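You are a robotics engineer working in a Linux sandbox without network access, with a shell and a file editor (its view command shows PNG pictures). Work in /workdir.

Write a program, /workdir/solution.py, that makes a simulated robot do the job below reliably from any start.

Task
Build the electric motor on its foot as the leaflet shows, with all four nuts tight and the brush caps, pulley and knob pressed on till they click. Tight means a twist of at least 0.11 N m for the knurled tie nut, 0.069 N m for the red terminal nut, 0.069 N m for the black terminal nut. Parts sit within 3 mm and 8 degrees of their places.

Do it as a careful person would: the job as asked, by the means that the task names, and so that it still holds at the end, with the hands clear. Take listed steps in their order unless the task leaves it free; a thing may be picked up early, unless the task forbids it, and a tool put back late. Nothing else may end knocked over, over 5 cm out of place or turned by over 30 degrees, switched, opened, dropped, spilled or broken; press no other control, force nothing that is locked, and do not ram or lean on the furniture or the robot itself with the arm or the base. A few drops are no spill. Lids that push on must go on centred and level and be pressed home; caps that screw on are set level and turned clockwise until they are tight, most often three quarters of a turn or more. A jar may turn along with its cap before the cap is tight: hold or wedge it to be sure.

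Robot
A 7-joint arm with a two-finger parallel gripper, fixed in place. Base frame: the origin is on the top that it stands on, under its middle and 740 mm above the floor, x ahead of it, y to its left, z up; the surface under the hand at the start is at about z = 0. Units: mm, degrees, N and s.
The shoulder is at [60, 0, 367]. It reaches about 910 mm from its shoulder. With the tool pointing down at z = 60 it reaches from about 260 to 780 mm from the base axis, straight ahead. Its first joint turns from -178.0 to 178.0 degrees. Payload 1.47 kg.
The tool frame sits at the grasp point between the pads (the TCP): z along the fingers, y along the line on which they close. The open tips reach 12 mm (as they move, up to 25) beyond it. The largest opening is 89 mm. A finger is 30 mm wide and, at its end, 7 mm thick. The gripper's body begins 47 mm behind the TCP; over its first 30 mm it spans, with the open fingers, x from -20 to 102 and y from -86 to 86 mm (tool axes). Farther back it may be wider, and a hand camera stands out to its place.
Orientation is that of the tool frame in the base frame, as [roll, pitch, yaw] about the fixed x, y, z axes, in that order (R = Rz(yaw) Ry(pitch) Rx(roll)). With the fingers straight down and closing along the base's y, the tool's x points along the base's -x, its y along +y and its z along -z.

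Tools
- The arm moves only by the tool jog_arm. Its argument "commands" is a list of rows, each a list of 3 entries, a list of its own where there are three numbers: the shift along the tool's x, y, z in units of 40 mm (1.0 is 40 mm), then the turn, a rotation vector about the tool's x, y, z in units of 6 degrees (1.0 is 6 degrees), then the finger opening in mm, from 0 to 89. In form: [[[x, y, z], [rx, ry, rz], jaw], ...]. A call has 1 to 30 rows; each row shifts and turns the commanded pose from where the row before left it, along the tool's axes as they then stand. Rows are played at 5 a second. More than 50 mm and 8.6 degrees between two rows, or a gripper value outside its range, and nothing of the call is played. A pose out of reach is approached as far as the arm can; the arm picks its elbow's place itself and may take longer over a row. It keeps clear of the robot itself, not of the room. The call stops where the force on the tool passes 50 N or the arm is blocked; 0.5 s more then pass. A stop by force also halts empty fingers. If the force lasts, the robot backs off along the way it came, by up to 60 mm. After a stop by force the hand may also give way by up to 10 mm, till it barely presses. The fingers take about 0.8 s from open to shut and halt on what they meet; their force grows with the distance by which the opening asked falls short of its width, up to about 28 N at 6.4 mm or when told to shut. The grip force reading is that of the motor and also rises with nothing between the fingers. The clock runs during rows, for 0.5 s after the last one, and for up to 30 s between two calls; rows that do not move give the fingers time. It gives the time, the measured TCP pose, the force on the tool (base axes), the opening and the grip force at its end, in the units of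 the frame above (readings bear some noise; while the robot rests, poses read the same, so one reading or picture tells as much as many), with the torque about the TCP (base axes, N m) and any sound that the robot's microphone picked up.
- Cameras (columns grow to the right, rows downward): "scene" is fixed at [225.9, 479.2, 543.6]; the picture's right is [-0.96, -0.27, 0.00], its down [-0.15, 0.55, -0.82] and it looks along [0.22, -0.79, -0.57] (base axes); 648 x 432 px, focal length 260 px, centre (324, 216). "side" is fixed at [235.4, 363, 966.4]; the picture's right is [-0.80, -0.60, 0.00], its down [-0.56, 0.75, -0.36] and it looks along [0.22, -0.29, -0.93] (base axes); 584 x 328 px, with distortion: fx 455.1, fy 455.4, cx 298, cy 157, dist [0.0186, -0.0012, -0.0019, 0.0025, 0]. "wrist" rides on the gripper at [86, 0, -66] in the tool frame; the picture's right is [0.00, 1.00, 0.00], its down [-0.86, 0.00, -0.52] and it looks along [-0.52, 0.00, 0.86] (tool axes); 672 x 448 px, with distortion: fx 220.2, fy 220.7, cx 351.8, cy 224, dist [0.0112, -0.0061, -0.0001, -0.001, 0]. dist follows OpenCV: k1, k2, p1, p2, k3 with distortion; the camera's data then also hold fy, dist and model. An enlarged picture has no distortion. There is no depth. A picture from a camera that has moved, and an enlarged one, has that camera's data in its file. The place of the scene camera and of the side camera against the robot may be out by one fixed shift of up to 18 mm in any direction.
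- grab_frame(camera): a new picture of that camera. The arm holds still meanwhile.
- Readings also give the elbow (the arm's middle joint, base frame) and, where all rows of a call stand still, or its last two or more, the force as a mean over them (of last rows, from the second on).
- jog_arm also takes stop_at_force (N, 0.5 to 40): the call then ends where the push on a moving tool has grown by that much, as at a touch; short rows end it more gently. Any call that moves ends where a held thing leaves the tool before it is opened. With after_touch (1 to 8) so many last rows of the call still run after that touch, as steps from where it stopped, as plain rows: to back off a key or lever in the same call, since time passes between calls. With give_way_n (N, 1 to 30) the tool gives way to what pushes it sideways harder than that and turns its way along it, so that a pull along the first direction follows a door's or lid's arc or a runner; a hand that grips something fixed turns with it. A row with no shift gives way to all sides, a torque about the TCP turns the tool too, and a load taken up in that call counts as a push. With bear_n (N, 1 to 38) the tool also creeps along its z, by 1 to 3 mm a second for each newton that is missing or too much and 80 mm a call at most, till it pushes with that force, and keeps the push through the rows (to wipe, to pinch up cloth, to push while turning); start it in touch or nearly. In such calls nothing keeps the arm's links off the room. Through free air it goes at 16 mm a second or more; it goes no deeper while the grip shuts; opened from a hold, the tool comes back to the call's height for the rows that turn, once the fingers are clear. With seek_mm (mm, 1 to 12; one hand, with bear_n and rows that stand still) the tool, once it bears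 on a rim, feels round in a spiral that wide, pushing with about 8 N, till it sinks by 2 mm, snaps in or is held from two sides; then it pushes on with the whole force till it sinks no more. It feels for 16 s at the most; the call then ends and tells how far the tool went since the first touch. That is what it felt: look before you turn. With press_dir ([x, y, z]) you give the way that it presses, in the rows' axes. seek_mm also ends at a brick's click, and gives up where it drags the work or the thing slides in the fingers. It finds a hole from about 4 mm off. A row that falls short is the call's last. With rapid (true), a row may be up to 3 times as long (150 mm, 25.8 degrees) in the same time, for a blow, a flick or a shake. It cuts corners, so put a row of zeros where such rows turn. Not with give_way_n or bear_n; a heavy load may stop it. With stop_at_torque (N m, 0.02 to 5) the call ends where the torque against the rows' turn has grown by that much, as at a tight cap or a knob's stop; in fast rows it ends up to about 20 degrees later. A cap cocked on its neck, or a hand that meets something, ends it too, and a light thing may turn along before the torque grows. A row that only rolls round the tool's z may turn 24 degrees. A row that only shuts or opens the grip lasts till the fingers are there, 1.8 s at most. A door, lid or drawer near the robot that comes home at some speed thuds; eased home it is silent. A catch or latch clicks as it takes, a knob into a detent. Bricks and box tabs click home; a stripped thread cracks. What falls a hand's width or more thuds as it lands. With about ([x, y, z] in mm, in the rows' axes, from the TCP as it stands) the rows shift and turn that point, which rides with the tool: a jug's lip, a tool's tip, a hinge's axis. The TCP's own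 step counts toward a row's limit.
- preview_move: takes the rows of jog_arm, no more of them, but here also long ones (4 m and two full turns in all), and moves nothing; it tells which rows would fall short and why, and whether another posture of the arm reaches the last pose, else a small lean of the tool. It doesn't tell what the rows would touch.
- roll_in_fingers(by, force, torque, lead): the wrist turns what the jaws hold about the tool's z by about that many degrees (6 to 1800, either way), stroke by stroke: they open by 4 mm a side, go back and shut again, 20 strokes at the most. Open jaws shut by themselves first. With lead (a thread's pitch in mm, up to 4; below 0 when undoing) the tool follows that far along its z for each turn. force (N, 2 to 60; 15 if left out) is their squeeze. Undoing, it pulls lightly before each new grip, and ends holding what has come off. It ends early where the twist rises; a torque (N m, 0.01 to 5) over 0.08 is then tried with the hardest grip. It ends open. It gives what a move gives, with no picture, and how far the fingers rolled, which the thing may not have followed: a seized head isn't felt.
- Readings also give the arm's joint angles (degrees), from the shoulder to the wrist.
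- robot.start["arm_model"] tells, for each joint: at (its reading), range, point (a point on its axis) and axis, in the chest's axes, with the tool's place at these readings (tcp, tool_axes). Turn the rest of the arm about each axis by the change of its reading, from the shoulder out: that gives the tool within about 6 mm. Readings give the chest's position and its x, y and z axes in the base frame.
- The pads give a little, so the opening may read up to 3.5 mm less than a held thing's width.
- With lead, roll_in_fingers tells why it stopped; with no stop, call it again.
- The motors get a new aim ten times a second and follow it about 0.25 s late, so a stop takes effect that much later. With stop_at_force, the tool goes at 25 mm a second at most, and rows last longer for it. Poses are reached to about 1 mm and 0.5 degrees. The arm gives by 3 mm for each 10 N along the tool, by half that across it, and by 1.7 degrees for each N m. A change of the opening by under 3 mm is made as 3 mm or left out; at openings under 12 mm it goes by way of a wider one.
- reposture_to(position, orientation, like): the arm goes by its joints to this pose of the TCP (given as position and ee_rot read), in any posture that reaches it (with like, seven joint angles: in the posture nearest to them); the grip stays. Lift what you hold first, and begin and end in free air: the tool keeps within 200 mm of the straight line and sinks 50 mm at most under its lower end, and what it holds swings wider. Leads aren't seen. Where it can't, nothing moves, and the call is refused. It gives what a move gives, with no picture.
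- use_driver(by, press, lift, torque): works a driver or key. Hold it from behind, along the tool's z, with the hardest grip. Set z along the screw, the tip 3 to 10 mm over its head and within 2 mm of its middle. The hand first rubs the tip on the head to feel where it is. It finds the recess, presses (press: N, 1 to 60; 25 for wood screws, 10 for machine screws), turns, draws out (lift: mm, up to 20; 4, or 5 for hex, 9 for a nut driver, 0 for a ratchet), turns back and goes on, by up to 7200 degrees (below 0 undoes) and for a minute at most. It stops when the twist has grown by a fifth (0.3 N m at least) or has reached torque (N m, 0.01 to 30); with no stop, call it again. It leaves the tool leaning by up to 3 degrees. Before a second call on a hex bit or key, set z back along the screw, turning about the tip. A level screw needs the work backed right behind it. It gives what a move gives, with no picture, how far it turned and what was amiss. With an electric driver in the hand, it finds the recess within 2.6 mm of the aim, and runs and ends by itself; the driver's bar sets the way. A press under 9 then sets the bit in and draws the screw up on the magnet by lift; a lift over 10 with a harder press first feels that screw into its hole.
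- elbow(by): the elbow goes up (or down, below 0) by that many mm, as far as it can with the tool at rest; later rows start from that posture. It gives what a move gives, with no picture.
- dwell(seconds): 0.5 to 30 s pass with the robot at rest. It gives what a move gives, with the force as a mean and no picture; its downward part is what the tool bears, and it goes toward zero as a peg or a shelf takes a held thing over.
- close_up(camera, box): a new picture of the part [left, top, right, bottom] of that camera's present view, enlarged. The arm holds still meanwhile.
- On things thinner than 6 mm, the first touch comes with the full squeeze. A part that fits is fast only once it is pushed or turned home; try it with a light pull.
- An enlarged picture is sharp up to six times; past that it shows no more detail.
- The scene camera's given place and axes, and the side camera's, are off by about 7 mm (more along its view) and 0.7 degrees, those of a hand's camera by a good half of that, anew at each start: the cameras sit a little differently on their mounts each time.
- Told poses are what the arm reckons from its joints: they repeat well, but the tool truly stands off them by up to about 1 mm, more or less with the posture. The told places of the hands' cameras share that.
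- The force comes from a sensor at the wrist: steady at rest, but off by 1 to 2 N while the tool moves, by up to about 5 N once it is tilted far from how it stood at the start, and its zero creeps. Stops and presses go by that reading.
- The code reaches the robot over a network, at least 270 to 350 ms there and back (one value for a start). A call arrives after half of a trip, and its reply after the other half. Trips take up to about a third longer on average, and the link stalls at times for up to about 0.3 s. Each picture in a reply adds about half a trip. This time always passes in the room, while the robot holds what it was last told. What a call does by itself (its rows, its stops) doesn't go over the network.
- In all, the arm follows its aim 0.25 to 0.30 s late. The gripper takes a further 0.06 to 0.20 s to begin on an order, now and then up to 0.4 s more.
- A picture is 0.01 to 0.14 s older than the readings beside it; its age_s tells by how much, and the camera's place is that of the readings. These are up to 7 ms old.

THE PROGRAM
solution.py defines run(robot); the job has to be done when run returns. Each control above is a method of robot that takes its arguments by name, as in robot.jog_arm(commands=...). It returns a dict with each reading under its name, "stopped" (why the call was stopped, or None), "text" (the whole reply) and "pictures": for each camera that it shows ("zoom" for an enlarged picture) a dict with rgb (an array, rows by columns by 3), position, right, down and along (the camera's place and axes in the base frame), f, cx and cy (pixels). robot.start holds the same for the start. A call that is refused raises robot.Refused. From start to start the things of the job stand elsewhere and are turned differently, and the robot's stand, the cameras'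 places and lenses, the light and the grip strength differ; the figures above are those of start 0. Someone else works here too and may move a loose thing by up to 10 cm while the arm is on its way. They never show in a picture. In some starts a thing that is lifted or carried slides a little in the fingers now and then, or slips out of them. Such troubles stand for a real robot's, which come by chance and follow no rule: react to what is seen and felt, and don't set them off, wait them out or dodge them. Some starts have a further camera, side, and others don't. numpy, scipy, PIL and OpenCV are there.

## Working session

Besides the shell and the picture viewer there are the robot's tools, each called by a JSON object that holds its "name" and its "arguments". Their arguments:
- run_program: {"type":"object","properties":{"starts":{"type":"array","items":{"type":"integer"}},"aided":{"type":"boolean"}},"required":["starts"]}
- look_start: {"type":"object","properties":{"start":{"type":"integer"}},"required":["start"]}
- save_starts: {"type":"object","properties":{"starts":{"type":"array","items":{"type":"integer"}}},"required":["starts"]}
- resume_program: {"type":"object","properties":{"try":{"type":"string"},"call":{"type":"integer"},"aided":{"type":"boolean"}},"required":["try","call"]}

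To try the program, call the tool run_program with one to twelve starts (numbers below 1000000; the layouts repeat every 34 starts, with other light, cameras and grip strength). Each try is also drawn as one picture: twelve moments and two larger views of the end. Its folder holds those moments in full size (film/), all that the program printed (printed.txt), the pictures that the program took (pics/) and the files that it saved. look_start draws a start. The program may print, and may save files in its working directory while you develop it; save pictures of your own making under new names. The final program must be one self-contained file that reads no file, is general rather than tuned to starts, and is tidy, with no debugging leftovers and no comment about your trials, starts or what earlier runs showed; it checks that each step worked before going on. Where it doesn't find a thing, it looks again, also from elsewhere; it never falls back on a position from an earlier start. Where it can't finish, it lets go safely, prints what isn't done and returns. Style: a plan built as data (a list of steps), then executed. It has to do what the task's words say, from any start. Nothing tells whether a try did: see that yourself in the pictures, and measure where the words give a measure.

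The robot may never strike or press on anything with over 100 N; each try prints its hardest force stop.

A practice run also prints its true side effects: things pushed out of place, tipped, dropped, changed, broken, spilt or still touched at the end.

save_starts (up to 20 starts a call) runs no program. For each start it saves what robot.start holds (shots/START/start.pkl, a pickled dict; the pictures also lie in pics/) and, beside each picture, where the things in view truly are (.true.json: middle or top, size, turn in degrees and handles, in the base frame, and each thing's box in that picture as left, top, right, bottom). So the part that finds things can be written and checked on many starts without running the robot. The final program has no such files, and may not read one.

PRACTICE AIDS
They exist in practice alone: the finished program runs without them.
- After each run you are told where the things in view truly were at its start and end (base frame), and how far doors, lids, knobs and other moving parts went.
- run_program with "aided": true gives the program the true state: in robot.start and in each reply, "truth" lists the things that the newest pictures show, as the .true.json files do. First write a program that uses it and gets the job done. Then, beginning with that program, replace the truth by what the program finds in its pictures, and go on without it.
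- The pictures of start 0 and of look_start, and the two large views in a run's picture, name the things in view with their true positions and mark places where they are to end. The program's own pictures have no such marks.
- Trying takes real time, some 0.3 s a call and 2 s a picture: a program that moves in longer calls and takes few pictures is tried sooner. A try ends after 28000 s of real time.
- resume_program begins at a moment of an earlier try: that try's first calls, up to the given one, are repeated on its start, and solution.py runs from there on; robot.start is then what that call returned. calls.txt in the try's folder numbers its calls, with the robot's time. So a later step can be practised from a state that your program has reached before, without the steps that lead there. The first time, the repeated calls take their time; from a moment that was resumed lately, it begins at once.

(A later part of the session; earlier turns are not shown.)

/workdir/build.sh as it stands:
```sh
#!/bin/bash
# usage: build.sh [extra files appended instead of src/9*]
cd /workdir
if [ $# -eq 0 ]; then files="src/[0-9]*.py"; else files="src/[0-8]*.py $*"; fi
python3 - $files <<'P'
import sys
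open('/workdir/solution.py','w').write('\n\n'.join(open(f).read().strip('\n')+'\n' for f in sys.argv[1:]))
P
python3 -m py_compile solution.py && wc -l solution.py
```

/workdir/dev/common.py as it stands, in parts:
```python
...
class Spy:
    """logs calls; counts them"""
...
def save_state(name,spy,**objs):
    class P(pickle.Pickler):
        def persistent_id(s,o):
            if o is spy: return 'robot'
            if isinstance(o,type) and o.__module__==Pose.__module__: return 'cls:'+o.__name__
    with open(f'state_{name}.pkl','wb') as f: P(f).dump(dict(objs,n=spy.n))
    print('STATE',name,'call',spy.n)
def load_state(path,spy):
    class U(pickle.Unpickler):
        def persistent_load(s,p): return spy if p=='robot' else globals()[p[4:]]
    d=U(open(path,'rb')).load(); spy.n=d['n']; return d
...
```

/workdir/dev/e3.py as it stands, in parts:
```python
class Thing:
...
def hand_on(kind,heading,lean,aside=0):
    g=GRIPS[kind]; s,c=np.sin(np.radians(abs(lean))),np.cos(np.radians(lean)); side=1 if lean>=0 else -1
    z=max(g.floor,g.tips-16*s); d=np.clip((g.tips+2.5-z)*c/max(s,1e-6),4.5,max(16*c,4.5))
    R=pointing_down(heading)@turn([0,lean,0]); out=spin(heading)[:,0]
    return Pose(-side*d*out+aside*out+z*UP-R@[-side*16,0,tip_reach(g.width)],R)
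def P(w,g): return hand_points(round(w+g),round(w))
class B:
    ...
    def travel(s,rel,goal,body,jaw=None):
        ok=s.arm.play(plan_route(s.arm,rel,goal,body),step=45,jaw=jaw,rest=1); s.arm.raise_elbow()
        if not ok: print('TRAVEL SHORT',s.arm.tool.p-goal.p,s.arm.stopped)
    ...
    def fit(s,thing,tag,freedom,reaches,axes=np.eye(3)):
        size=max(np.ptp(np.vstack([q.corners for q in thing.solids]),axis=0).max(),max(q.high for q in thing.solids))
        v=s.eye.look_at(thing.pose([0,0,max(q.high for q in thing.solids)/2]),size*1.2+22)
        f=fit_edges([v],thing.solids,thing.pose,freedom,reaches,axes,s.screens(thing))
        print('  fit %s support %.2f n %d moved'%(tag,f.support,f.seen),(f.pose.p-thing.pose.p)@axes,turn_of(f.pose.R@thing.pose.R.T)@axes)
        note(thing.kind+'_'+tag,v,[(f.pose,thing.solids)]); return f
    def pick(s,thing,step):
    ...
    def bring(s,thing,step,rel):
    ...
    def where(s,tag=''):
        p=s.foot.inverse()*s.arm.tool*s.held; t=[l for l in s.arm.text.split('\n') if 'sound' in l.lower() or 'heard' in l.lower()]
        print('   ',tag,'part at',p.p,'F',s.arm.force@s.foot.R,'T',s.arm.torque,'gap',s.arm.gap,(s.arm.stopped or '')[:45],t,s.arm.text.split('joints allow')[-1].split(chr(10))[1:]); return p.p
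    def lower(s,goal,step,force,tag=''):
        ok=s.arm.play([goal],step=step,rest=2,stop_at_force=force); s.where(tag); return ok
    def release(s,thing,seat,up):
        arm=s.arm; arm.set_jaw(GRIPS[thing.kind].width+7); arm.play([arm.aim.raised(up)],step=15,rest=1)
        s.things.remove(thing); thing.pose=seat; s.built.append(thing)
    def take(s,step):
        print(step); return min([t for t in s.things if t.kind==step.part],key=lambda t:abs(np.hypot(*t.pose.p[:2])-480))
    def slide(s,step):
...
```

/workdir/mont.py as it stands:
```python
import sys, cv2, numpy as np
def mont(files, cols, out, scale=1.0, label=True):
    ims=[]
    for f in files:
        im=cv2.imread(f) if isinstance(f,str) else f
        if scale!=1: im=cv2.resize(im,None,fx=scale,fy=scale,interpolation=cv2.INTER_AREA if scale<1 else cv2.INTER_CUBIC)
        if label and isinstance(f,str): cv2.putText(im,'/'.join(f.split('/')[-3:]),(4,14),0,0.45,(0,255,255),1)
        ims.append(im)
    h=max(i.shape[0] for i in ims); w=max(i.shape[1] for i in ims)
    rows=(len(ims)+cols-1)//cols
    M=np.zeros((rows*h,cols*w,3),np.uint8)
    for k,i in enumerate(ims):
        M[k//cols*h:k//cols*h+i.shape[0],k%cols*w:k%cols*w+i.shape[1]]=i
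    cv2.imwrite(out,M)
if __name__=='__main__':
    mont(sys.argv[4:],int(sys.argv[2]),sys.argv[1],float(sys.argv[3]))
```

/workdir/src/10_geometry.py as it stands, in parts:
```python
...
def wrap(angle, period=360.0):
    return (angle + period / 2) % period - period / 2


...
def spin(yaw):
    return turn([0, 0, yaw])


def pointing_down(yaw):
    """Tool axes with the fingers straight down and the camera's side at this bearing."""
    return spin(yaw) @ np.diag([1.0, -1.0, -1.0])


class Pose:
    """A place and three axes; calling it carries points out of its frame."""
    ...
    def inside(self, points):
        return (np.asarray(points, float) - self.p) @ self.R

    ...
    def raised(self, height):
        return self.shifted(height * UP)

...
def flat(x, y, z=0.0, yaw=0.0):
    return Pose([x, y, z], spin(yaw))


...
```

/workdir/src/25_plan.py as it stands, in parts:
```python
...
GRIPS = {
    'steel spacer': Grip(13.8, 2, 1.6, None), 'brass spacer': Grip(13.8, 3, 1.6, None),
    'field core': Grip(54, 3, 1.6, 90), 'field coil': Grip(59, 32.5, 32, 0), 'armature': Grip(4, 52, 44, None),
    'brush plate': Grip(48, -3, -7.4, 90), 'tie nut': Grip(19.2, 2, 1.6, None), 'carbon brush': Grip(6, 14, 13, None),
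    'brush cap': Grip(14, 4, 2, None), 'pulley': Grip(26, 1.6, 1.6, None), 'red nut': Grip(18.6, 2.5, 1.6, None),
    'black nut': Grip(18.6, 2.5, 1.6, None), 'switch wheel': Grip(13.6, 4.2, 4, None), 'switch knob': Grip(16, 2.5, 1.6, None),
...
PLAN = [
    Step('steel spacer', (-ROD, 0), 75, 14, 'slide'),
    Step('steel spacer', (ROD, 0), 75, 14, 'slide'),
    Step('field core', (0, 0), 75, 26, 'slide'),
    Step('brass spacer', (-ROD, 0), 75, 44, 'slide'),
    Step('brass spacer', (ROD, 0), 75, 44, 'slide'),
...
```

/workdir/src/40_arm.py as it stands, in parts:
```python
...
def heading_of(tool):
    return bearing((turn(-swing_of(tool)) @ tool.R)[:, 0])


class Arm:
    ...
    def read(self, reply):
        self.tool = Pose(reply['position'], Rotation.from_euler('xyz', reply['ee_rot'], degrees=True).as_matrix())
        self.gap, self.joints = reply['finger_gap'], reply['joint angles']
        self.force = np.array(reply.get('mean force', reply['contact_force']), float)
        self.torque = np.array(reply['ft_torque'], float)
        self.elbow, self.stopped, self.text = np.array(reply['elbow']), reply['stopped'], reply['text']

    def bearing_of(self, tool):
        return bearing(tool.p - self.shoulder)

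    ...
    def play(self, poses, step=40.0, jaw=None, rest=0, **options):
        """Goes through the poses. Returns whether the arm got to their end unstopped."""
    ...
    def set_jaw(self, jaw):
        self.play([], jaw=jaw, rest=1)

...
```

```bash
cd /workdir; head -22 runs/013_start0/printed.txt | cut -c1-140; python3 - <<'E'
s=open('/workdir/dev/e3.py').read()
s=s.replace("(s.arm.stopped or '')[:45],t,s.arm.text.split('joints allow')[-1].split(chr(10))[1:]); return p.p","extra(s.arm.text)); return p.p")
s+='''
def extra(text):
    known=('time','position','ee_rot','contact_force','ft_torque','finger_gap','gripper_force','joint','elbow','chest','mean force')
    return [l.replace('the force on the tool changed by as much as was asked; the commanded pose now lies on the row\\'s line, as far along as the tool got','FORCE') for l in text.split('\\n') if not l.startswith(known)]
'''
open('/workdir/dev/e3.py','w').write(s)
E
cat > dev/r.py <<'E'
def run(robot):
    robot=Spy(robot); b=load_state('/workdir/runs/013_start0/state_nut.pkl',robot)['b']; arm=b.arm
    for by,tq in ((60,.2),(200,.2),(900,.2),(1800,.2),(300,.3),(300,.5),(300,1.0)):
        r=robot.roll_in_fingers(by=by,lead=.8,torque=tq,force=20); arm.read(r); b.where('roll %d tq %.2f yaw %.0f t %.0f'%(by,tq,heading_of(arm.tool),r['time']))
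E
./build.sh dev/common.py dev/e3.py dev/r.py
```

```text
  fit lean support 0.87 n 186 moved [-0.15  0.06 -0.05] [-0.06  0.03 -0.  ]
Step(part='brush plate', at=(0, 0), entry=102, seat=60, finish='slide')
  grasp cost 12.4 heading 180 lean 0 aside 0 placecost 12.2
  fit hover support 0.94 n 412 moved [ 0.48 -0.02  0.  ] [ 0.    0.   -0.69]
  down True [ 0.62 -0.48  0.48] [-0.1  0.4  0. ]
  gap 48.0 [-0.09  0.2   0.13]
  fit closed support 0.90 n 354 moved [ 0.04 -0.42  0.  ] [ 0.    0.   -0.48]
  held [ 0.01  0.01 20.1 ] nominal [ 0.    0.   19.92]
  lifted 48.0 [-0.24  0.14 -0.13]
  fit lifted support 0.94 n 354 moved [ 0.36  0.19 -0.27] [-0.    0.27  0.  ]
  fit above support 0.88 n 354 moved [ 0.27  0.19 -0.21] [ 0.    0.36 -0.  ]
  holes 5 [-0.05  0.36] [0.04 0.01]
    near part at [ -0.19  -0.05 104.29] F [ 0.02 -0.23 -0.22] T [-0.05 -0.03  0.  ] gap 48.0  [] ['chest position: [0.2, 0.1, 367.1]', 'ches
    enter part at [ 0.08  0.66 96.89] F [-0.18 -0.29 -0.29] T [-0.06 -0.01 -0.01] gap 48.0  [] ['chest position: [0.2, 0.1, 367.1]', 'chest 
    rods part at [-0.2  -0.12 76.69] F [-0.06 -0.16 -0.37] T [-0.06 -0.01  0.  ] gap 48.0  [] ['chest position: [0.2, 0.1, 367.1]', 'chest a
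    on rods part at [-0.05 -0.4  70.19] F [-0.07 -0.2  -0.33] T [-0.07 -0.03 -0.01] gap 48.0  [] ['chest position: [0.2, 0.1, 367.1]', 'ches
    slide part at [ 0.58 -0.47 63.19] F [-0.09 -0.22 -0.42] T [-0.06 -0.03  0.  ] gap 48.0  [] ['chest position: [0.2, 0.1, 367.1]', 'chest 
    seat part at [ 0.09 -0.22 60.19] F [ 0.21 -0.49  0.6 ] T [-0.04 -0.04  0.  ] gap 48.0 stopped in row 7: the force on the tool chang [] [
  fit placed support 0.91 n 373 moved [-0.56  0.14  0.32] [0. 0. 0.]
STATE 7 call 192
Step(part='tie nut', at=(-42.0, 0), entry=75, seat=63, finish='screw')
  grasp cost 1.1 heading 100 lean 0 aside 0 placecost 1.0
1007 solution.py
```

{"name": "resume_program", "arguments": {"try": "013_start0", "call": 208}}

```text
start 0: the program ran to its end; ended at 576 s after 7 calls; force stops 0; side effects: none; picture: runs/014_start0/film.png
truly, at the start (base frame, mm): steel spacer middle [511.0, 187.0, 6.0], turned -116.0 degrees; brass spacer middle [315.0, 92.0, 8.0], turned 31.0 degrees; steel spacer middle [393.0, 292.0, 6.0], turned 119.0 degrees; brass spacer middle [784.0, 182.0, 8.0], turned 110.0 degrees; field core middle [627.0, 214.0, 9.0], turned -136.0 degrees; field coil middle [453.0, 221.0, 22.0], turned -155.0 degrees; motor armature middle [602.0, 372.0, 43.0], turned 165.0 degrees; brush plate middle [425.0, -96.0, 15.0], turned -143.0 degrees; copper switch wheel middle [635.0, 82.0, 6.0], turned 75.0 degrees; knurled tie nut middle [515.0, -57.0, 5.0], turned -95.0 degrees; knurled tie nut middle [343.0, -189.0, 5.0], turned -62.0 degrees; brush cap middle [370.0, -12.0, 8.0], turned 119.0 degrees; brush cap middle [151.0, -48.0, 8.0], turned -77.0 degrees; teal motor pulley middle [356.0, 206.0, 7.0], turned 145.0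 degrees; cream switch knob middle [388.0, 243.0, 7.0], turned 17.0 degrees; red terminal nut middle [336.0, 53.0, 6.0], turned 26.0 degrees
truly, at the end (base frame, mm): brass spacer middle [522.0, 103.0, 52.0], turned 25.0 degrees; brass spacer middle [463.0, 43.0, 52.0], turned 104.0 degrees; field core middle [502.0, 64.0, 35.0], turned -135.0 degrees; field coil middle [522.0, 44.0, 36.0], turned 45.0 degrees; motor armature middle [493.0, 73.0, 59.0], turned 134.0 degrees; brush plate middle [493.0, 73.0, 65.0], turned -135.0 degrees; carbon brush middle [683.0, 124.0, 16.0], turned -153.0 degrees; copper switch wheel middle [635.0, 82.0, 6.0], turned 75.0 degrees; knurled tie nut middle [523.0, 102.0, 68.0], turned -113.0 degrees; knurled tie nut middle [343.0, -189.0, 5.0], turned -62.0 degrees; brush cap middle [370.0, -12.0, 8.0], turned 119.0 degrees; brush cap middle [151.0, -48.0, 8.0], turned -77.0 degrees; teal motor pulley middle [356.0, 206.0, 7.0], turned 145.0 degrees; cream switch knob middle [388.0, 243.0, 7.0], turned 17.0 degrees; red terminal nut middle [336.0, 53.0, 6.0], turned 26.0 degrees; black terminal nut middle [313.0, 7.0, 6.0], turned 176.0 degrees
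    roll 60 tq 0.20 yaw -45 t 352 part at [-42.31  -0.19  67.69] F [-0.33 -0.5   0.04] T [-0.09 -0.02 -0.02] gap 29.6 ['fingers rolled: 60.0', 'strokes: 1']
    roll 200 tq 0.20 yaw -65 t 370 part at [-42.12   0.43  67.39] F [-0.34 -0.36  0.09] T [-0.1   0.   -0.01] gap 29.6 ['fingers rolled: 200.0', 'strokes: 3']
    roll 900 tq 0.20 yaw -66 t 429 part at [-42.05   0.29  64.99] F [-0.44 -0.45 -0.07] T [-0.11  0.01 -0.01] gap 29.6 ['fingers rolled: 900.0', 'strokes: 7']
    roll 1800 tq 0.20 yaw 173 t 490 part at [-41.97   0.19  62.4 ] F [-0.69 -0.53 -0.17] T [-0.14  0.04  0.  ] gap 30.4 ['fingers rolled: 1020.0', 'strokes: 7']
    roll 300 tq 0.30 yaw -126 t 519 part at [-41.9    0.21  63.69] F [-0.68 -0.24 -0.01] T [-0.12  0.07  0.  ] gap 30.0 ['fingers rolled: 300.0', 'strokes: 3']
    roll 300 tq 0.50 yaw -66 t 547 part at [-42.24   0.49  64.09] F [-0.47 -0.26  0.11] T [-0.1   0.03 -0.01] gap 30.4 ['fingers rolled: 300.0', 'strokes: 3']
    roll 300 tq 1.00 yaw 174 t 575 part at [-41.79  -0.48  64.2 ] F [-0.2  -0.14  0.06] T [-0.08  0.02 -0.01] gap 30.0 ['fingers rolled: 300.0', 'strokes: 5']
```

```bash
cd /workdir; sed -n 7,10p runs/014_start0/calls_full.txt | cut -c1-700; cat > dev/r.py <<'E'
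def run(robot):
    robot=Spy(robot); b=load_state('/workdir/runs/013_start0/state_nut.pkl',robot)['b']; arm=b.arm
    arm.aim=arm.tool; h0=heading_of(arm.tool); total=0
    def roll(deg,step=24,dz=0,**k):
        n=int(np.ceil(abs(deg)/step)); h=heading_of(arm.tool); r=robot.jog_arm(commands=[[[0,0,dz/n/40],[0,0,deg/n/6],arm.jaw]]*n,**k); arm.read(r); return r['time']
    for i in range(13):
        t=roll(180,dz=.4,stop_at_torque=.08); b.where('fwd yaw %.0f t %.0f'%(heading_of(arm.tool),t))
        if arm.stopped: break
        arm.set_jaw(26); roll(-180); arm.set_jaw(10)
    save_state('snug',robot,b=b)
    for i in range(14):
        r=robot.jog_arm(commands=[[[0,0,0],[0,0,4/6],arm.jaw]]+[[[0,0,0],[0,0,0],arm.jaw]]*2); arm.read(r); print('yaw %.1f'%heading_of(arm.tool),arm.torque,arm.force,r['gripper_force'],extra(arm.text))
E
./build.sh dev/common.py dev/e3.py dev/r.py
```

```text
#212 roll_in_fingers {'by': 1800, 'lead': 0.8, 'torque': 0.2, 'force': 20}
   time: 490.3 | position: [523.6, 102.2, 89.9] | ee_rot: [179.6, -0.5, 173.4] | contact_force: [0.1, 0.8, -0.1] | mean force: [0.12, 0.86, -0.17] | ft_torque: [-0.14, 0.04, 0.0] | finger_gap: 30.4 | gripper_force: 0.1 | joint angles: [48.9, 32.3, -35.3, 125.1, 35.6, 33.1, 173.6] | elbow: [209.0, 125.1, 591.9] | fingers rolled: 1020.0 | strokes: 7
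#213 roll_in_fingers {'by': 300, 'lead': 0.8, 'torque': 0.3, 'force': 20}
   time: 519.2 | position: [523.3, 102.4, 91.2] | ee_rot: [179.0, 0.0, -126.4] | contact_force: [0.3, 0.6, 0.0] | mean force: [0.31, 0.65, -0.01] | ft_torque: [-0.12, 0.07, 0.0] | finger_gap: 30.0 | gripper_force: 0.1 | joint angles: [37.5, 28.6, -24.1, 125.9, 24.3, 30.5, 121.1] | elbow: [218.1, 93.9, 601.1] | fingers rolled: 300.0 | strokes: 3
1015 solution.py
```

{"name": "resume_program", "arguments": {"try": "013_start0", "call": 208}}

```text
start 0: the program ran to its end; ended at 439 s after 51 calls; force stops 0; side effects: em nut0 is still touched; em plate is still touched; picture: runs/015_start0/film.png
truly, at the start (base frame, mm): steel spacer middle [511.0, 187.0, 6.0], turned -116.0 degrees; brass spacer middle [315.0, 92.0, 8.0], turned 31.0 degrees; steel spacer middle [393.0, 292.0, 6.0], turned 119.0 degrees; brass spacer middle [784.0, 182.0, 8.0], turned 110.0 degrees; field core middle [627.0, 214.0, 9.0], turned -136.0 degrees; field coil middle [453.0, 221.0, 22.0], turned -155.0 degrees; motor armature middle [602.0, 372.0, 43.0], turned 165.0 degrees; brush plate middle [425.0, -96.0, 15.0], turned -143.0 degrees; copper switch wheel middle [635.0, 82.0, 6.0], turned 75.0 degrees; knurled tie nut middle [515.0, -57.0, 5.0], turned -95.0 degrees; knurled tie nut middle [343.0, -189.0, 5.0], turned -62.0 degrees; brush cap middle [370.0, -12.0, 8.0], turned 119.0 degrees; brush cap middle [151.0, -48.0, 8.0], turned -77.0 degrees; teal motor pulley middle [356.0, 206.0, 7.0], turned 145.0 degrees; cream switch knob middle [388.0, 243.0, 7.0], turned 17.0 degrees; red terminal nut middle [336.0, 53.0, 6.0], turned 26.0 degrees
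truly, at the end (base frame, mm): field core middle [502.0, 64.0, 35.0], turned -135.0 degrees; field coil middle [522.0, 44.0, 36.0], turned 45.0 degrees; motor armature middle [493.0, 73.0, 59.0], turned 134.0 degrees; brush plate middle [493.0, 73.0, 66.0], turned -136.0 degrees; copper switch wheel middle [635.0, 82.0, 6.0], turned 75.0 degrees; knurled tie nut middle [523.0, 102.0, 69.0], turned -64.0 degrees; knurled tie nut middle [343.0, -189.0, 5.0], turned -62.0 degrees; brush cap middle [370.0, -12.0, 8.0], turned 119.0 degrees; brush cap middle [151.0, -48.0, 8.0], turned -77.0 degrees; teal motor pulley middle [356.0, 206.0, 7.0], turned 145.0 degrees; cream switch knob middle [388.0, 243.0, 7.0], turned 17.0 degrees; red terminal nut middle [336.0, 53.0, 6.0], turned 26.0 degrees; black terminal nut middle [313.0, 7.0, 6.0], turned 176.0 degrees; brush block middle [700.0, 132.0, 6.0], turned -153.0 degrees; brush plate rest middle [425.0, -96.0, 5.0], turned -143.0 degrees; electric motor leaflet middle [762.0, -24.0, 133.0], turned -135.0 degrees
    fwd yaw -165 t 348 part at [-41.99   0.16  67.59] F [-2.82 -1.   -1.8 ] T [-0.07 -0.08 -0.01] gap 19.6 []
    fwd yaw -165 t 355 part at [-41.36  -0.1   67.29] F [ 0.5 -1.2  2.3] T [-0.14  0.01  0.  ] gap 19.6 []
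    fwd yaw -165 t 364 part at [-41.19  -0.15  65.89] F [ 0.15 -0.85 -0.1 ] T [-0.12  0.   -0.01] gap 19.6 []
    fwd yaw -165 t 371 part at [-41.64  -0.1   65.49] F [-0.07 -1.06  0.1 ] T [-0.1  -0.01 -0.02] gap 19.6 []
    fwd yaw -165 t 379 part at [-41.65   0.02  64.59] F [-0.56 -1.56  0.  ] T [-0.1   0.01 -0.03] gap 19.6 []
    fwd yaw -165 t 387 part at [-41.29  -0.31  63.79] F [-0.27 -1.84 -0.2 ] T [-0.08  0.03 -0.03] gap 19.6 []
    fwd yaw -165 t 395 part at [-41.54  -0.08  62.89] F [-0.14 -0.85  0.1 ] T [-0.05  0.03 -0.03] gap 19.6 []
    fwd yaw -165 t 403 part at [-41.42  -0.01  62.09] F [-0.21 -0.92  0.1 ] T [-0.1   0.03  0.01] gap 19.6 []
    fwd yaw -165 t 411 part at [-41.54  -0.02  61.29] F [-0.28 -1.13  0.  ] T [-0.03  0.05 -0.02] gap 19.6 []
    fwd yaw -90 t 419 part at [-42.01   0.28  60.79] F [-0.7  -0.71  0.3 ] T [-0.13  0.03 -0.04] gap 19.6 ['stopped in row 6: the torque grew by the amount asked; the commanded pose is now the measured one']
STATE snug call 245
yaw -93.4 [-0.08 -0.01 -0.01] [-0.09  0.57  0.06] 24.9 []
yaw -97.5 [-0.1   0.05  0.04] [0.07 0.51 0.02] 25.8 []
yaw -101.4 [-0.12  0.03  0.04] [0.03 0.53 0.05] 25.5 []
yaw -105.5 [-0.11  0.02  0.04] [-0.15  0.5   0.11] 25.8 []
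yaw -109.6 [-0.09  0.05  0.04] [-0.07  0.61  0.1 ] 25.3 []
yaw -113.5 [-0.13  0.02  0.04] [-0.06  0.36  0.21] 26.0 []
yaw -117.5 [-0.13  0.02  0.06] [-0.13  0.77  0.11] 25.2 []
yaw -121.6 [-0.09  0.03  0.05] [0.1  0.33 0.21] 25.7 []
yaw -125.6 [-0.11  0.01  0.06] [-0.06  0.85  0.12] 25.9 []
yaw -129.5 [-0.14  0.04  0.05] [0.04 0.46 0.2 ] 26.4 []
yaw -133.7 [-0.1   0.06  0.04] [ 0.06  0.77 -0.02] 25.7 []
yaw -137.5 [-0.13  0.02  0.07] [0.   0.42 0.04] 25.2 []
yaw -141.4 [-0.12  0.03  0.04] [-0.02  0.45 -0.03] 25.4 []
yaw -145.4 [-0.14  0.01  0.05] [-0.21  0.73  0.14] 25.6 []
```

```bash
cd /workdir; cat > dev/r.py <<'E'
def run(robot):
    robot=Spy(robot); b=load_state('/workdir/runs/015_start0/state_snug.pkl',robot)['b']; arm=b.arm
    arm.aim=arm.tool; h0=15; axis=b.foot([-42,0,65.5+25])
    at=lambda h: Pose(axis,pointing_down(h))
    def roll(deg,step=24,dz=0,**k):
        n=int(np.ceil(abs(deg)/step)); r=robot.jog_arm(commands=[[[0,0,dz/n/40],[0,0,deg/n/6],arm.jaw]]*n,**k); arm.read(r); arm.aim=arm.tool if arm.stopped else Pose(arm.aim.p,arm.aim.R@spin(deg)); return r['time']
    for i in range(6):
        arm.set_jaw(27); roll(wrap(heading_of(arm.tool)-h0+90)-90); arm.play([at(h0)],rest=1); arm.set_jaw(10); b.where('  closed')
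        t=roll(180,step=12,stop_at_torque=.1); b.where('fwd yaw %.0f t %.0f'%(heading_of(arm.tool),t))
        if arm.stopped: break
    save_state('snug',robot,b=b)
    for i in range(14):
        r=robot.jog_arm(commands=[[[0,0,0],[0,0,2/6],arm.jaw]]+[[[0,0,0],[0,0,0],arm.jaw]]*2); arm.read(r); print('yaw %.1f'%heading_of(arm.tool),arm.torque,arm.force,r['gripper_force'],extra(arm.text))
    for tq in (.15,.2,.25,.3):
        arm.set_jaw(27); roll(wrap(heading_of(arm.tool)-h0+90)-90); arm.set_jaw(0);  b.where('  closed')
        t=roll(60,step=3,stop_at_torque=tq); b.where('tq %.2f yaw %.0f t %.0f'%(tq,heading_of(arm.tool),t))
    arm.set_jaw(27)
E
./build.sh dev/common.py dev/e3.py dev/r.py
```

```text
1020 solution.py
```

{"name": "resume_program", "arguments": {"try": "015_start0", "call": 245}}

```text
start 0: the program ran to its end; ended at 510 s after 46 calls; force stops 0; side effects: none; picture: runs/016_start0/film.png
truly, at the start (base frame, mm): steel spacer middle [511.0, 187.0, 6.0], turned -116.0 degrees; brass spacer middle [315.0, 92.0, 8.0], turned 31.0 degrees; steel spacer middle [393.0, 292.0, 6.0], turned 119.0 degrees; brass spacer middle [784.0, 182.0, 8.0], turned 110.0 degrees; field core middle [627.0, 214.0, 9.0], turned -136.0 degrees; field coil middle [453.0, 221.0, 22.0], turned -155.0 degrees; motor armature middle [602.0, 372.0, 43.0], turned 165.0 degrees; brush plate middle [425.0, -96.0, 15.0], turned -143.0 degrees; copper switch wheel middle [635.0, 82.0, 6.0], turned 75.0 degrees; knurled tie nut middle [515.0, -57.0, 5.0], turned -95.0 degrees; knurled tie nut middle [343.0, -189.0, 5.0], turned -62.0 degrees; brush cap middle [370.0, -12.0, 8.0], turned 119.0 degrees; brush cap middle [151.0, -48.0, 8.0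], turned -77.0 degrees; teal motor pulley middle [356.0, 206.0, 7.0], turned 145.0 degrees; cream switch knob middle [388.0, 243.0, 7.0], turned 17.0 degrees; red terminal nut middle [336.0, 53.0, 6.0], turned 26.0 degrees
truly, at the end (base frame, mm): brass spacer middle [522.0, 103.0, 52.0], turned 25.0 degrees; field core middle [502.0, 64.0, 35.0], turned -135.0 degrees; field coil middle [522.0, 44.0, 36.0], turned 45.0 degrees; motor armature middle [493.0, 73.0, 59.0], turned 134.0 degrees; brush plate middle [493.0, 73.0, 65.0], turned -135.0 degrees; carbon brush middle [717.0, 141.0, 16.0], turned -153.0 degrees; carbon brush middle [683.0, 124.0, 16.0], turned -153.0 degrees; copper switch wheel middle [635.0, 82.0, 6.0], turned 75.0 degrees; knurled tie nut middle [523.0, 102.0, 68.0], turned -106.0 degrees; knurled tie nut middle [343.0, -189.0, 5.0], turned -62.0 degrees; brush cap middle [370.0, -12.0, 8.0], turned 119.0 degrees; brush cap middle [151.0, -48.0, 8.0], turned -77.0 degrees; teal motor pulley middle [356.0, 206.0, 7.0], turned 145.0 degrees; cream switch knob middle [388.0, 243.0, 7.0], turned 17.0 degrees; red terminal nut middle [336.0, 53.0, 6.0], turned 26.0 degrees; black terminal nut middle [313.0, 7.0, 6.0], turned 176.0 degrees
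.08  0.05  0.01] gap 20.0 []
    fwd yaw -165 t 428 part at [-41.19  -0.2   62.89] F [-0.21 -1.2   0.  ] T [-0.09  0.05 -0.02] gap 20.0 []
      closed part at [-42.66  -0.02  62.89] F [-0.4  -0.16 -0.12] T [-0.13  0.04  0.  ] gap 20.0 []
    fwd yaw -165 t 439 part at [-41.36  -0.15  62.59] F [-0.14 -0.71  0.3 ] T [-0.11  0.03 -0.03] gap 20.0 []
      closed part at [-42.62   0.04  63.09] F [-0.56 -0.47  0.13] T [-0.11  0.04  0.01] gap 20.0 []
    fwd yaw -60 t 448 part at [-42.04   0.68  62.89] F [-0.85 -0.    0.  ] T [-0.11  0.05 -0.09] gap 20.0 ['stopped in row 7: the torque grew by the amount asked; the commanded pose is now the measured one']
STATE snug call 260
yaw -61.9 [-0.13  0.04  0.07] [0.19 0.53 0.14] 24.9 []
yaw -63.8 [-0.12  0.02  0.06] [0.13 0.59 0.3 ] 25.1 []
yaw -65.6 [-0.1  -0.01  0.08] [0.11 0.44 0.28] 24.4 []
yaw -67.9 [-0.13  0.05  0.06] [0.24 0.59 0.14] 24.7 []
yaw -69.8 [-0.12  0.02  0.1 ] [0.18 0.62 0.28] 25.1 []
yaw -71.7 [-0.1   0.04  0.11] [0.06 0.86 0.22] 25.1 []
yaw -74.0 [-0.12  0.06  0.06] [ 0.35  0.72 -0.03] 24.7 []
yaw -75.7 [-0.06 -0.03  0.04] [0.25 0.61 0.11] 25.1 []
yaw -77.8 [-0.1   0.04  0.04] [0.15 0.68 0.17] 25.4 []
yaw -79.7 [-0.13  0.05  0.04] [0.08 0.72 0.22] 24.4 []
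yaw -81.9 [-0.1  -0.02  0.01] [0.14 0.71 0.07] 24.9 []
yaw -83.8 [-0.13  0.06  0.03] [0.01 1.09 0.09] 24.3 []
yaw -85.8 [-0.11 -0.08  0.04] [0.08 0.51 0.27] 23.9 []
yaw -87.7 [-0.14  0.07  0.07] [0.31 0.95 0.23] 25.0 []
      closed part at [-42.37  -0.18  62.69] F [-0.61 -0.7   0.01] T [-0.09  0.02  0.  ] gap 20.0 []
    tq 0.15 yaw -4 t 476 part at [-42.35  -0.04  62.49] F [-0.42 -0.28 -0.1 ] T [-0.09  0.   -0.13] gap 20.0 ['stopped in row 7: the torque grew by the amount asked; the commanded pose is now the measured one']
      closed part at [-42.44  -0.06  62.49] F [-0.51 -0.29  0.06] T [-0.13  0.02  0.02] gap 20.0 []
    tq 0.20 yaw -26 t 486 part at [-42.37   0.15  62.29] F [-1.41 -0.29 -0.1 ] T [-0.16  0.06  0.  ] gap 19.6 ['stopped in row 15: the torque grew by the amount asked; the commanded pose is now the measured one']
      closed part at [-42.54   0.14  62.09] F [-0.31  0.22 -0.06] T [-0.19  0.04  0.01] gap 20.0 []
    tq 0.25 yaw -45 t 498 part at [-42.24   0.69  61.89] F [-0.85 -0.29  0.  ] T [-0.08  0.03  0.01] gap 19.6 []
      closed part at [-42.6    0.04  61.79] F [-0.26  0.17  0.02] T [-0.19  0.07  0.05] gap 19.6 []
    tq 0.30 yaw -45 t 508 part at [-42.29  -0.21  61.69] F [-0.56 -0.43  0.1 ] T [-0.08  0.03  0.04] gap 20.0 []
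```

```bash
cd /workdir
cat > dev/e4.py <<'E'
def sweep(s,rel,step):
    g=GRIPS[step.part]; best=(-1e9,); centre=s.foot*flat(*step.at,step.seat); out=s.arm.bearing_of(centre); tw=np.arange(135,-136,-5)
    for aside in (0,8,-8):
        hands=[Pose(centre.p)*hand_on(step.part,out+t,0,aside) for t in tw]
        room=np.array([rel.room(h(P(g.width,6))) for h in hands])
        for margin in (3,1.5):
            lab,n=ndimage.label(room>=margin)
            for k in range(1,n+1):
                idx=np.flatnonzero(lab==k); 
                if len(idx)>37: m=np.clip(27,idx[0]+18,idx[-1]-18); idx=np.arange(m-18,m+19)
                score=min(len(idx),20)*(1 if margin==3 else .6)*(1 if aside==0 else .6)+len(idx)*.01
                if score>best[0]: best=(score,[hands[i] for i in idx],aside,margin)
        print('  aside',aside,''.join('%x'%int(max(r,0)) for r in room))
    print('  sweep',(len(best[1])-1)*5,best[2:]); return best[1]
def screw(s,step,tq):
    arm=s.arm; g=GRIPS[step.part]; t=s.take(step); rel=s.pick(t,step); tool,seat=s.bring(t,step,rel); rise=step.entry-step.seat
    s.lower(tool.raised(rise+1),4,5,'near'); s.lower(tool.raised(-1),.8,3,'enter')
    hands=sweep(s,rel,step); arm.set_jaw(g.width+6); arm.play([arm.aim.raised(30)],rest=1); s.fit(type(t)(t.kind,seat.raised(4)),'resting',[1,1,3,0,0,0],(2,1.5,1,.6,.4),axes=s.foot.R) if 0 else None
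    s.travel(rel,hands[0].raised(20),P(g.width,6)); arm.play([hands[0]],step=5,rest=1); tight=0; total=0
    for i in range(45):
        arm.set_jaw(0); ok=arm.play(hands[1:][1::2] if not tight else hands[1:],stop_at_torque=tq); a=wrap(heading_of(hands[0])-heading_of(arm.tool)+90)%360-90; total+=a
        if arm.stopped or i%5==0: print('   stroke',i,round(a),round(total),arm.torque,arm.force,s.foot.inside(arm.tool.p)-s.foot.inside(hands[0].p),extra(arm.text))
        tight=tight+1 if arm.stopped else 0
        arm.set_jaw(g.width+6)
        if tight==2: break
        k=int(np.clip(round(a/5),0,len(hands)-1)); arm.play(hands[:k+1][::-1][1::2]+hands[:1],rest=1)
    s.release(t,s.foot*flat(*step.at,step.seat),35); s.fit(t,'placed',[1,1,1,0,0,0],(1.5,1,.6,.4),axes=s.foot.R)
def press(s,step):
    arm=s.arm; t=s.take(step); rel=s.pick(t,step); tool,seat=s.bring(t,step,rel); rise=step.entry-step.seat
    s.lower(tool.raised(rise+1),4,5,'near'); s.lower(tool.raised(-1),1,3,'enter'); arm.set_jaw(0); a=arm.aim
    for i in range(12):
        r=s.robot.jog_arm(commands=[[(arm.tool.R.T@[0,0,-1/40]).tolist(),[0,0,0],0]]+[[[0,0,0],[0,0,0],0]]*2); arm.read(r); z=s.where('push')
        if arm.force[2]>30: break
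    arm.aim=arm.tool.raised(-arm.force[2]*.3); arm.play([arm.tool],step=3,rest=1)
    s.release(t,s.foot*flat(*step.at,step.seat),35); s.fit(t,'placed',[1,1,2,0,0,0],(2,1.5,1,.6,.4),axes=s.foot.R)
E
cat > dev/r.py <<'E'
def run(robot):
    robot=Spy(robot); b=load_state('/workdir/runs/016_start0/state_snug.pkl',robot)['b']; arm=b.arm; robot.n=291; arm.read(robot.start); arm.aim=arm.tool
    b.release(b.t,b.foot*flat(-42,0,63),35)
    b.things+=[Thing('carbon brush',flat(717,141,4)),Thing('carbon brush',flat(683,124,4)),Thing('brush block',flat(700,132,0,-153)),Thing('black nut',flat(313,7,0))]
    screw(b,PLAN[9],.15); save_state('9',robot,b=b)
    for i in (10,11): b.slide(PLAN[i]); save_state(str(i),robot,b=b)
    for i in (12,): press(b,PLAN[i]); save_state(str(i),robot,b=b)
E
tail -1 runs/016_start0/calls.txt; ./build.sh dev/common.py dev/e3.py dev/e4.py dev/r.py
```

```text
291 509.4 s jog_arm
1047 solution.py
```

{"name": "resume_program", "arguments": {"try": "016_start0", "call": 291}}

```text
start 0: the program ran to its end; ended at 934 s after 184 calls; force stops 0; side effects: none; picture: runs/017_start0/film.png
truly, at the start (base frame, mm): steel spacer middle [511.0, 187.0, 6.0], turned -116.0 degrees; brass spacer middle [315.0, 92.0, 8.0], turned 31.0 degrees; steel spacer middle [393.0, 292.0, 6.0], turned 119.0 degrees; brass spacer middle [784.0, 182.0, 8.0], turned 110.0 degrees; field core middle [627.0, 214.0, 9.0], turned -136.0 degrees; field coil middle [453.0, 221.0, 22.0], turned -155.0 degrees; motor armature middle [602.0, 372.0, 43.0], turned 165.0 degrees; brush plate middle [425.0, -96.0, 15.0], turned -143.0 degrees; copper switch wheel middle [635.0, 82.0, 6.0], turned 75.0 degrees; knurled tie nut middle [515.0,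 -57.0, 5.0], turned -95.0 degrees; knurled tie nut middle [343.0, -189.0, 5.0], turned -62.0 degrees; brush cap middle [370.0, -12.0, 8.0], turned 119.0 degrees; brush cap middle [151.0, -48.0, 8.0], turned -77.0 degrees; teal motor pulley middle [356.0, 206.0, 7.0], turned 145.0 degrees; cream switch knob middle [388.0, 243.0, 7.0], turned 17.0 degrees; red terminal nut middle [336.0, 53.0, 6.0], turned 26.0 degrees
truly, at the end (base frame, mm): brass spacer middle [522.0, 103.0, 52.0], turned 25.0 degrees; brass spacer middle [463.0, 43.0, 52.0], turned 104.0 degrees; field core middle [502.0, 64.0, 35.0], turned -135.0 degrees; field coil middle [522.0, 44.0, 36.0], turned 45.0 degrees; motor armature middle [493.0, 73.0, 59.0], turned 134.0 degrees; brush plate middle [493.0, 73.0, 65.0], turned -135.0 degrees; carbon brush middle [484.0, 82.0, 68.0], turned 169.0 degrees; copper switch wheel middle [635.0, 82.0, 6.0], turned 75.0 degrees; knurled tie nut middle [523.0, 102.0, 68.0], turned -106.0 degrees; knurled tie nut middle [463.0, 43.0, 68.0], turned -45.0 degrees; brush cap middle [504.0, 64.0, 82.0], turned 74.0 degrees; brush cap middle [151.0, -48.0, 8.0], turned -77.0 degrees; teal motor pulley middle [356.0, 206.0, 7.0], turned 145.0 degrees; cream switch knob middle [388.0, 243.0, 7.0], turned 17.0 degrees; red terminal nut middle [336.0, 53.0, 6.0], turned 26.0 degrees; black terminal nut middle [313.0, 7.0, 6.0], turned 176.0 degrees
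 0.07]
    near part at [ -0.16 -12.81  73.33] F [-0.2   0.03  0.3 ] T [-0.06  0.04 -0.03] gap 6.0 []
    enter part at [  0.26 -12.95  66.13] F [0.01 0.   0.44] T [-0.05  0.01 -0.03] gap 6.0 []
    slide part at [  0.23 -12.63  62.31] F [ 1.62 -0.94  0.69] T [-0.1   0.09 -0.05] gap 6.0 []
    seat part at [ -0.17 -12.56  60.36] F [ 0.5  -0.32  0.43] T [-0.05  0.04 -0.03] gap 6.0 []
  fit placed support 0.92 n 26 moved [-0.49 -0.12  0.15] [0. 0. 0.]
STATE 11 call 440
Step(part='brush cap', at=(0, 13.0), entry=78, seat=63, finish='press')
  grasp cost 12.2 heading 240 lean 0 aside 0 placecost 12.2
  fit hover support 0.85 n 102 moved [0.29 0.08 0.  ] [0. 0. 0.]
  down True [0.11 0.02 0.04] [0.1 0.2 0.4]
  gap 14.4 [0.04 0.2  0.43]
  fit closed support 0.99 n 84 moved [-0.49 -0.31  0.  ] [0. 0. 0.]
  held [-0.65  0.33 29.1 ] nominal [ 0.    0.   28.96]
  lifted 14.4 [-0.06  0.15  0.49]
  fit lifted support 0.95 n 76 moved [-0.23 -0.18  0.54] [ 0.    0.55 -0.  ]
  fit above support 0.95 n 75 moved [-0.5  -0.23  0.84] [-0.    0.66 -0.  ]
  holes 6 [-0.22  0.28] [0.03 0.06]
    near part at [ 0.09 13.02 79.59] F [-0.25 -0.09  0.29] T [-0.08  0.04 -0.04] gap 14.4 []
    enter part at [-0.12 13.52 74.49] F [-0.14 -0.    1.2 ] T [-0.04  0.03 -0.02] gap 14.4 ['stopped in row 7: FORCE']
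    push part at [-0.56 12.74 74.39] F [ 0.18 -0.01  2.85] T [-0.08  0.04 -0.03] gap 14.4 []
    push part at [-0.75 13.02 74.29] F [ 0.72 -0.22  5.28] T [-0.08  0.07 -0.02] gap 14.4 []
    push part at [-0.66 13.16 74.19] F [ 0.54 -0.51  7.03] T [-0.08  0.07 -0.02] gap 14.4 []
    push part at [-0.88 13.57 73.99] F [ 1.01 -0.82  9.31] T [-0.08  0.07 -0.03] gap 14.4 []
    push part at [-1.16 13.94 73.99] F [ 1.87 -1.48 11.86] T [-0.07  0.09 -0.04] gap 14.4 []
    push part at [-1.23 14.01 74.09] F [ 1.72 -1.27 11.77] T [-0.08  0.11 -0.03] gap 14.4 []
    push part at [-1.48 14.34 73.99] F [ 1.78 -1.65 13.88] T [-0.08  0.16 -0.04] gap 14.4 []
    push part at [-1.46 14.41 73.99] F [ 2.1  -1.86 15.74] T [-0.07  0.12 -0.03] gap 14.4 []
    push part at [-2.1  14.34 73.99] F [ 3.14 -1.62 17.97] T [-0.11  0.16 -0.03] gap 14.4 []
    push part at [-2.38 15.04 73.79] F [ 3.59 -2.71 20.06] T [-0.09  0.19 -0.03] gap 14.4 []
    push part at [-2.59 15.16 73.59] F [ 3.75 -1.94 21.64] T [-0.11  0.2  -0.04] gap 14.0 []
    push part at [-2.81 15.38 73.29] F [ 4.55 -2.27 23.77] T [-0.13  0.22 -0.03] gap 14.0 []
  fit placed support 0.28 n 74 moved [ 0.33 -0.05 -0.38] [0. 0. 0.]
STATE 12 call 475
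```

```bash
cd /workdir; head -62 runs/017_start0/printed.txt | cut -c1-170; python3 mont.py v/a.png 5 0.56 $(ls runs/017_start0/o/*.jpg | tail -20)
```

```text
Step(part='tie nut', at=(42.0, 0), entry=75, seat=63, finish='screw')
  grasp cost 1.0 heading 30 lean 0 aside 0 placecost 1.0
  fit hover support 0.76 n 158 moved [-0.17 -0.18  0.  ] [0. 0. 0.]
  down True [-0.13  0.38  1.2 ] [0.1 0.5 0.1]
  gap 19.6 [0.24 0.62 0.03]
  fit closed support 0.66 n 137 moved [ 0.01 -0.25  0.  ] [0. 0. 0.]
  held [ 0.02  0.15 27.4 ] nominal [ 0.  0. 27.]
  lifted 19.6 [0.02 0.58 0.01]
  fit lifted support 0.79 n 138 moved [-1.27 -0.17  1.12] [0.   0.34 0.  ]
  fit above support 0.78 n 140 moved [-1.57 -0.06  1.54] [-0.   -0.82 -0.  ]
  holes 3 [0.23 0.25] [0.04 0.01]
    near part at [41.83 -0.7  75.59] F [-0.5  -0.24 -0.28] T [-0.14  0.04  0.  ] gap 19.6 []
    enter part at [41.93 -0.16 73.39] F [0.35 0.5  0.5 ] T [-0.15  0.02  0.  ] gap 19.6 ['stopped in row 4: FORCE']
  aside 0 6666666666666666666666666666666666666666666666666666666
  aside 8 6666666633336666666666666666333366666666666666666666666
  aside -8 6666666666666666666666666666666666666666666633336666666
  sweep 180 (0, 3)
   stroke 0 180 180 [-0.1   0.02  0.01] [ 1.4 -2.2  0.3] [0.38 0.66 0.19] []
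   stroke 5 180 1081 [-0.1  -0.05 -0.03] [ 0.3 -1.   1.4] [ 0.45  0.87 -0.21] []
   stroke 10 180 1981 [-0.1   0.07 -0.02] [ 2.  -2.   0.2] [ 0.52  0.8  -0.21] []
   stroke 12 18 2179 [-0.04  0.04 -0.12] [0.4 0.  0.5] [-0.4   0.16  0.09] ['stopped in row 5: the torque grew by the amount asked; the commanded pose is now the measured
   stroke 13 4 2183 [-0.05  0.01 -0.16] [-0.1 -0.1  0.1] [-0.12  0.31 -0.11] ['stopped in row 3: the torque grew by the amount asked; the commanded pose is now the measur
  fit placed support 0.63 n 151 moved [0.02 0.24 0.27] [0. 0. 0.]
STATE 9 call 397
Step(part='carbon brush', at=(0, 13.0), entry=71, seat=55.6, finish='slide')
  grasp cost 5.3 heading 10 lean 0 aside 8 placecost 4.3
  fit hover support 0.91 n 43 moved [-0.03 -0.2   0.  ] [0. 0. 0.]
  down True [-0.55  0.91 -0.07] [0.1 0.2 0.1]
  gap 6.0 [0.06 0.13 0.19]
  fit closed support 0.86 n 28 moved [-0.5   0.55  0.  ] [0. 0. 0.]
  held [-8.52 -0.66 38.46] nominal [-8.    0.   38.67]
  lifted 6.0 [ 0.   -0.04  0.34]
  fit lifted support 0.80 n 30 moved [-0.54  0.47  0.14] [ 0.   -2.12  0.  ]
  fit above support 0.85 n 43 moved [-0.78  0.07  0.18] [ 0.   -1.42 -0.  ]
  holes 9 [-0.13  0.06] [0.03 0.06]
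    near part at [-0.09 13.03 72.6 ] F [-0.15 -0.02  0.28] T [-0.05  0.02 -0.03] gap 6.0 []
    enter part at [-0.34 12.44 66.36] F [-0.12 -0.12  0.29] T [-0.06  0.04 -0.03] gap 6.0 []
    slide part at [-0.24 12.5  62.98] F [-0.75 -2.12  0.43] T [ 0.02  0.06 -0.05] gap 6.0 []
    seat part at [-0.27 12.51 59.76] F [-0.55 -0.68  0.4 ] T [-0.01  0.02 -0.05] gap 6.0 []
  fit placed support 0.91 n 35 moved [-0.12 -0.41  0.2 ] [0. 0. 0.]
STATE 10 call 419
Step(part='carbon brush', at=(0, -13.0), entry=71, seat=55.6, finish='slide')
  grasp cost 4.3 heading 10 lean 0 aside -8 placecost 4.3
  fit hover support 0.95 n 41 moved [ 0.1  -0.31  0.  ] [0. 0. 0.]
  down True [ 0.08 -0.7  -0.27] [0.1 0.4 0.3]
  gap 6.0 [-0.01  0.12  0.36]
  fit closed support 0.79 n 28 moved [-0.26 -0.37  0.  ] [0. 0. 0.]
  held [ 7.84  0.7  38.71] nominal [ 8.   -0.   38.67]
  lifted 6.0 [-0.08  0.06  0.53]
  fit lifted support 0.64 n 43 moved [-0.95  0.23 -0.22] [ 0.  -0.9  0. ]
  fit above support 0.66 n 43 moved [-0.36 -0.23  0.18] [ 0.   -0.24  0.  ]
  holes 3 [0.1 0.1] [0.02 0.07]
    near part at [ -0.16 -12.81  73.33] F [-0.2   0.03  0.3 ] T [-0.06  0.04 -0.03] gap 6.0 []
    enter part at [  0.26 -12.95  66.13] F [0.01 0.   0.44] T [-0.05  0.01 -0.03] gap 6.0 []
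    slide part at [  0.23 -12.63  62.31] F [ 1.62 -0.94  0.69] T [-0.1   0.09 -0.05] gap 6.0 []
    seat part at [ -0.17 -12.56  60.36] F [ 0.5  -0.32  0.43] T [-0.05  0.04 -0.03] gap 6.0 []
  fit placed support 0.92 n 26 moved [-0.49 -0.12  0.15] [0. 0. 0.]
STATE 11 call 440
Step(part='brush cap', at=(0, 13.0), entry=78, seat=63, finish='press')
  grasp cost 12.2 heading 240 lean 0 aside 0 placecost 12.2
  fit hover support 0.85 n 102 moved [0.29 0.08 0.  ] [0. 0. 0.]
  down True [0.11 0.02 0.04] [0.1 0.2 0.4]
```

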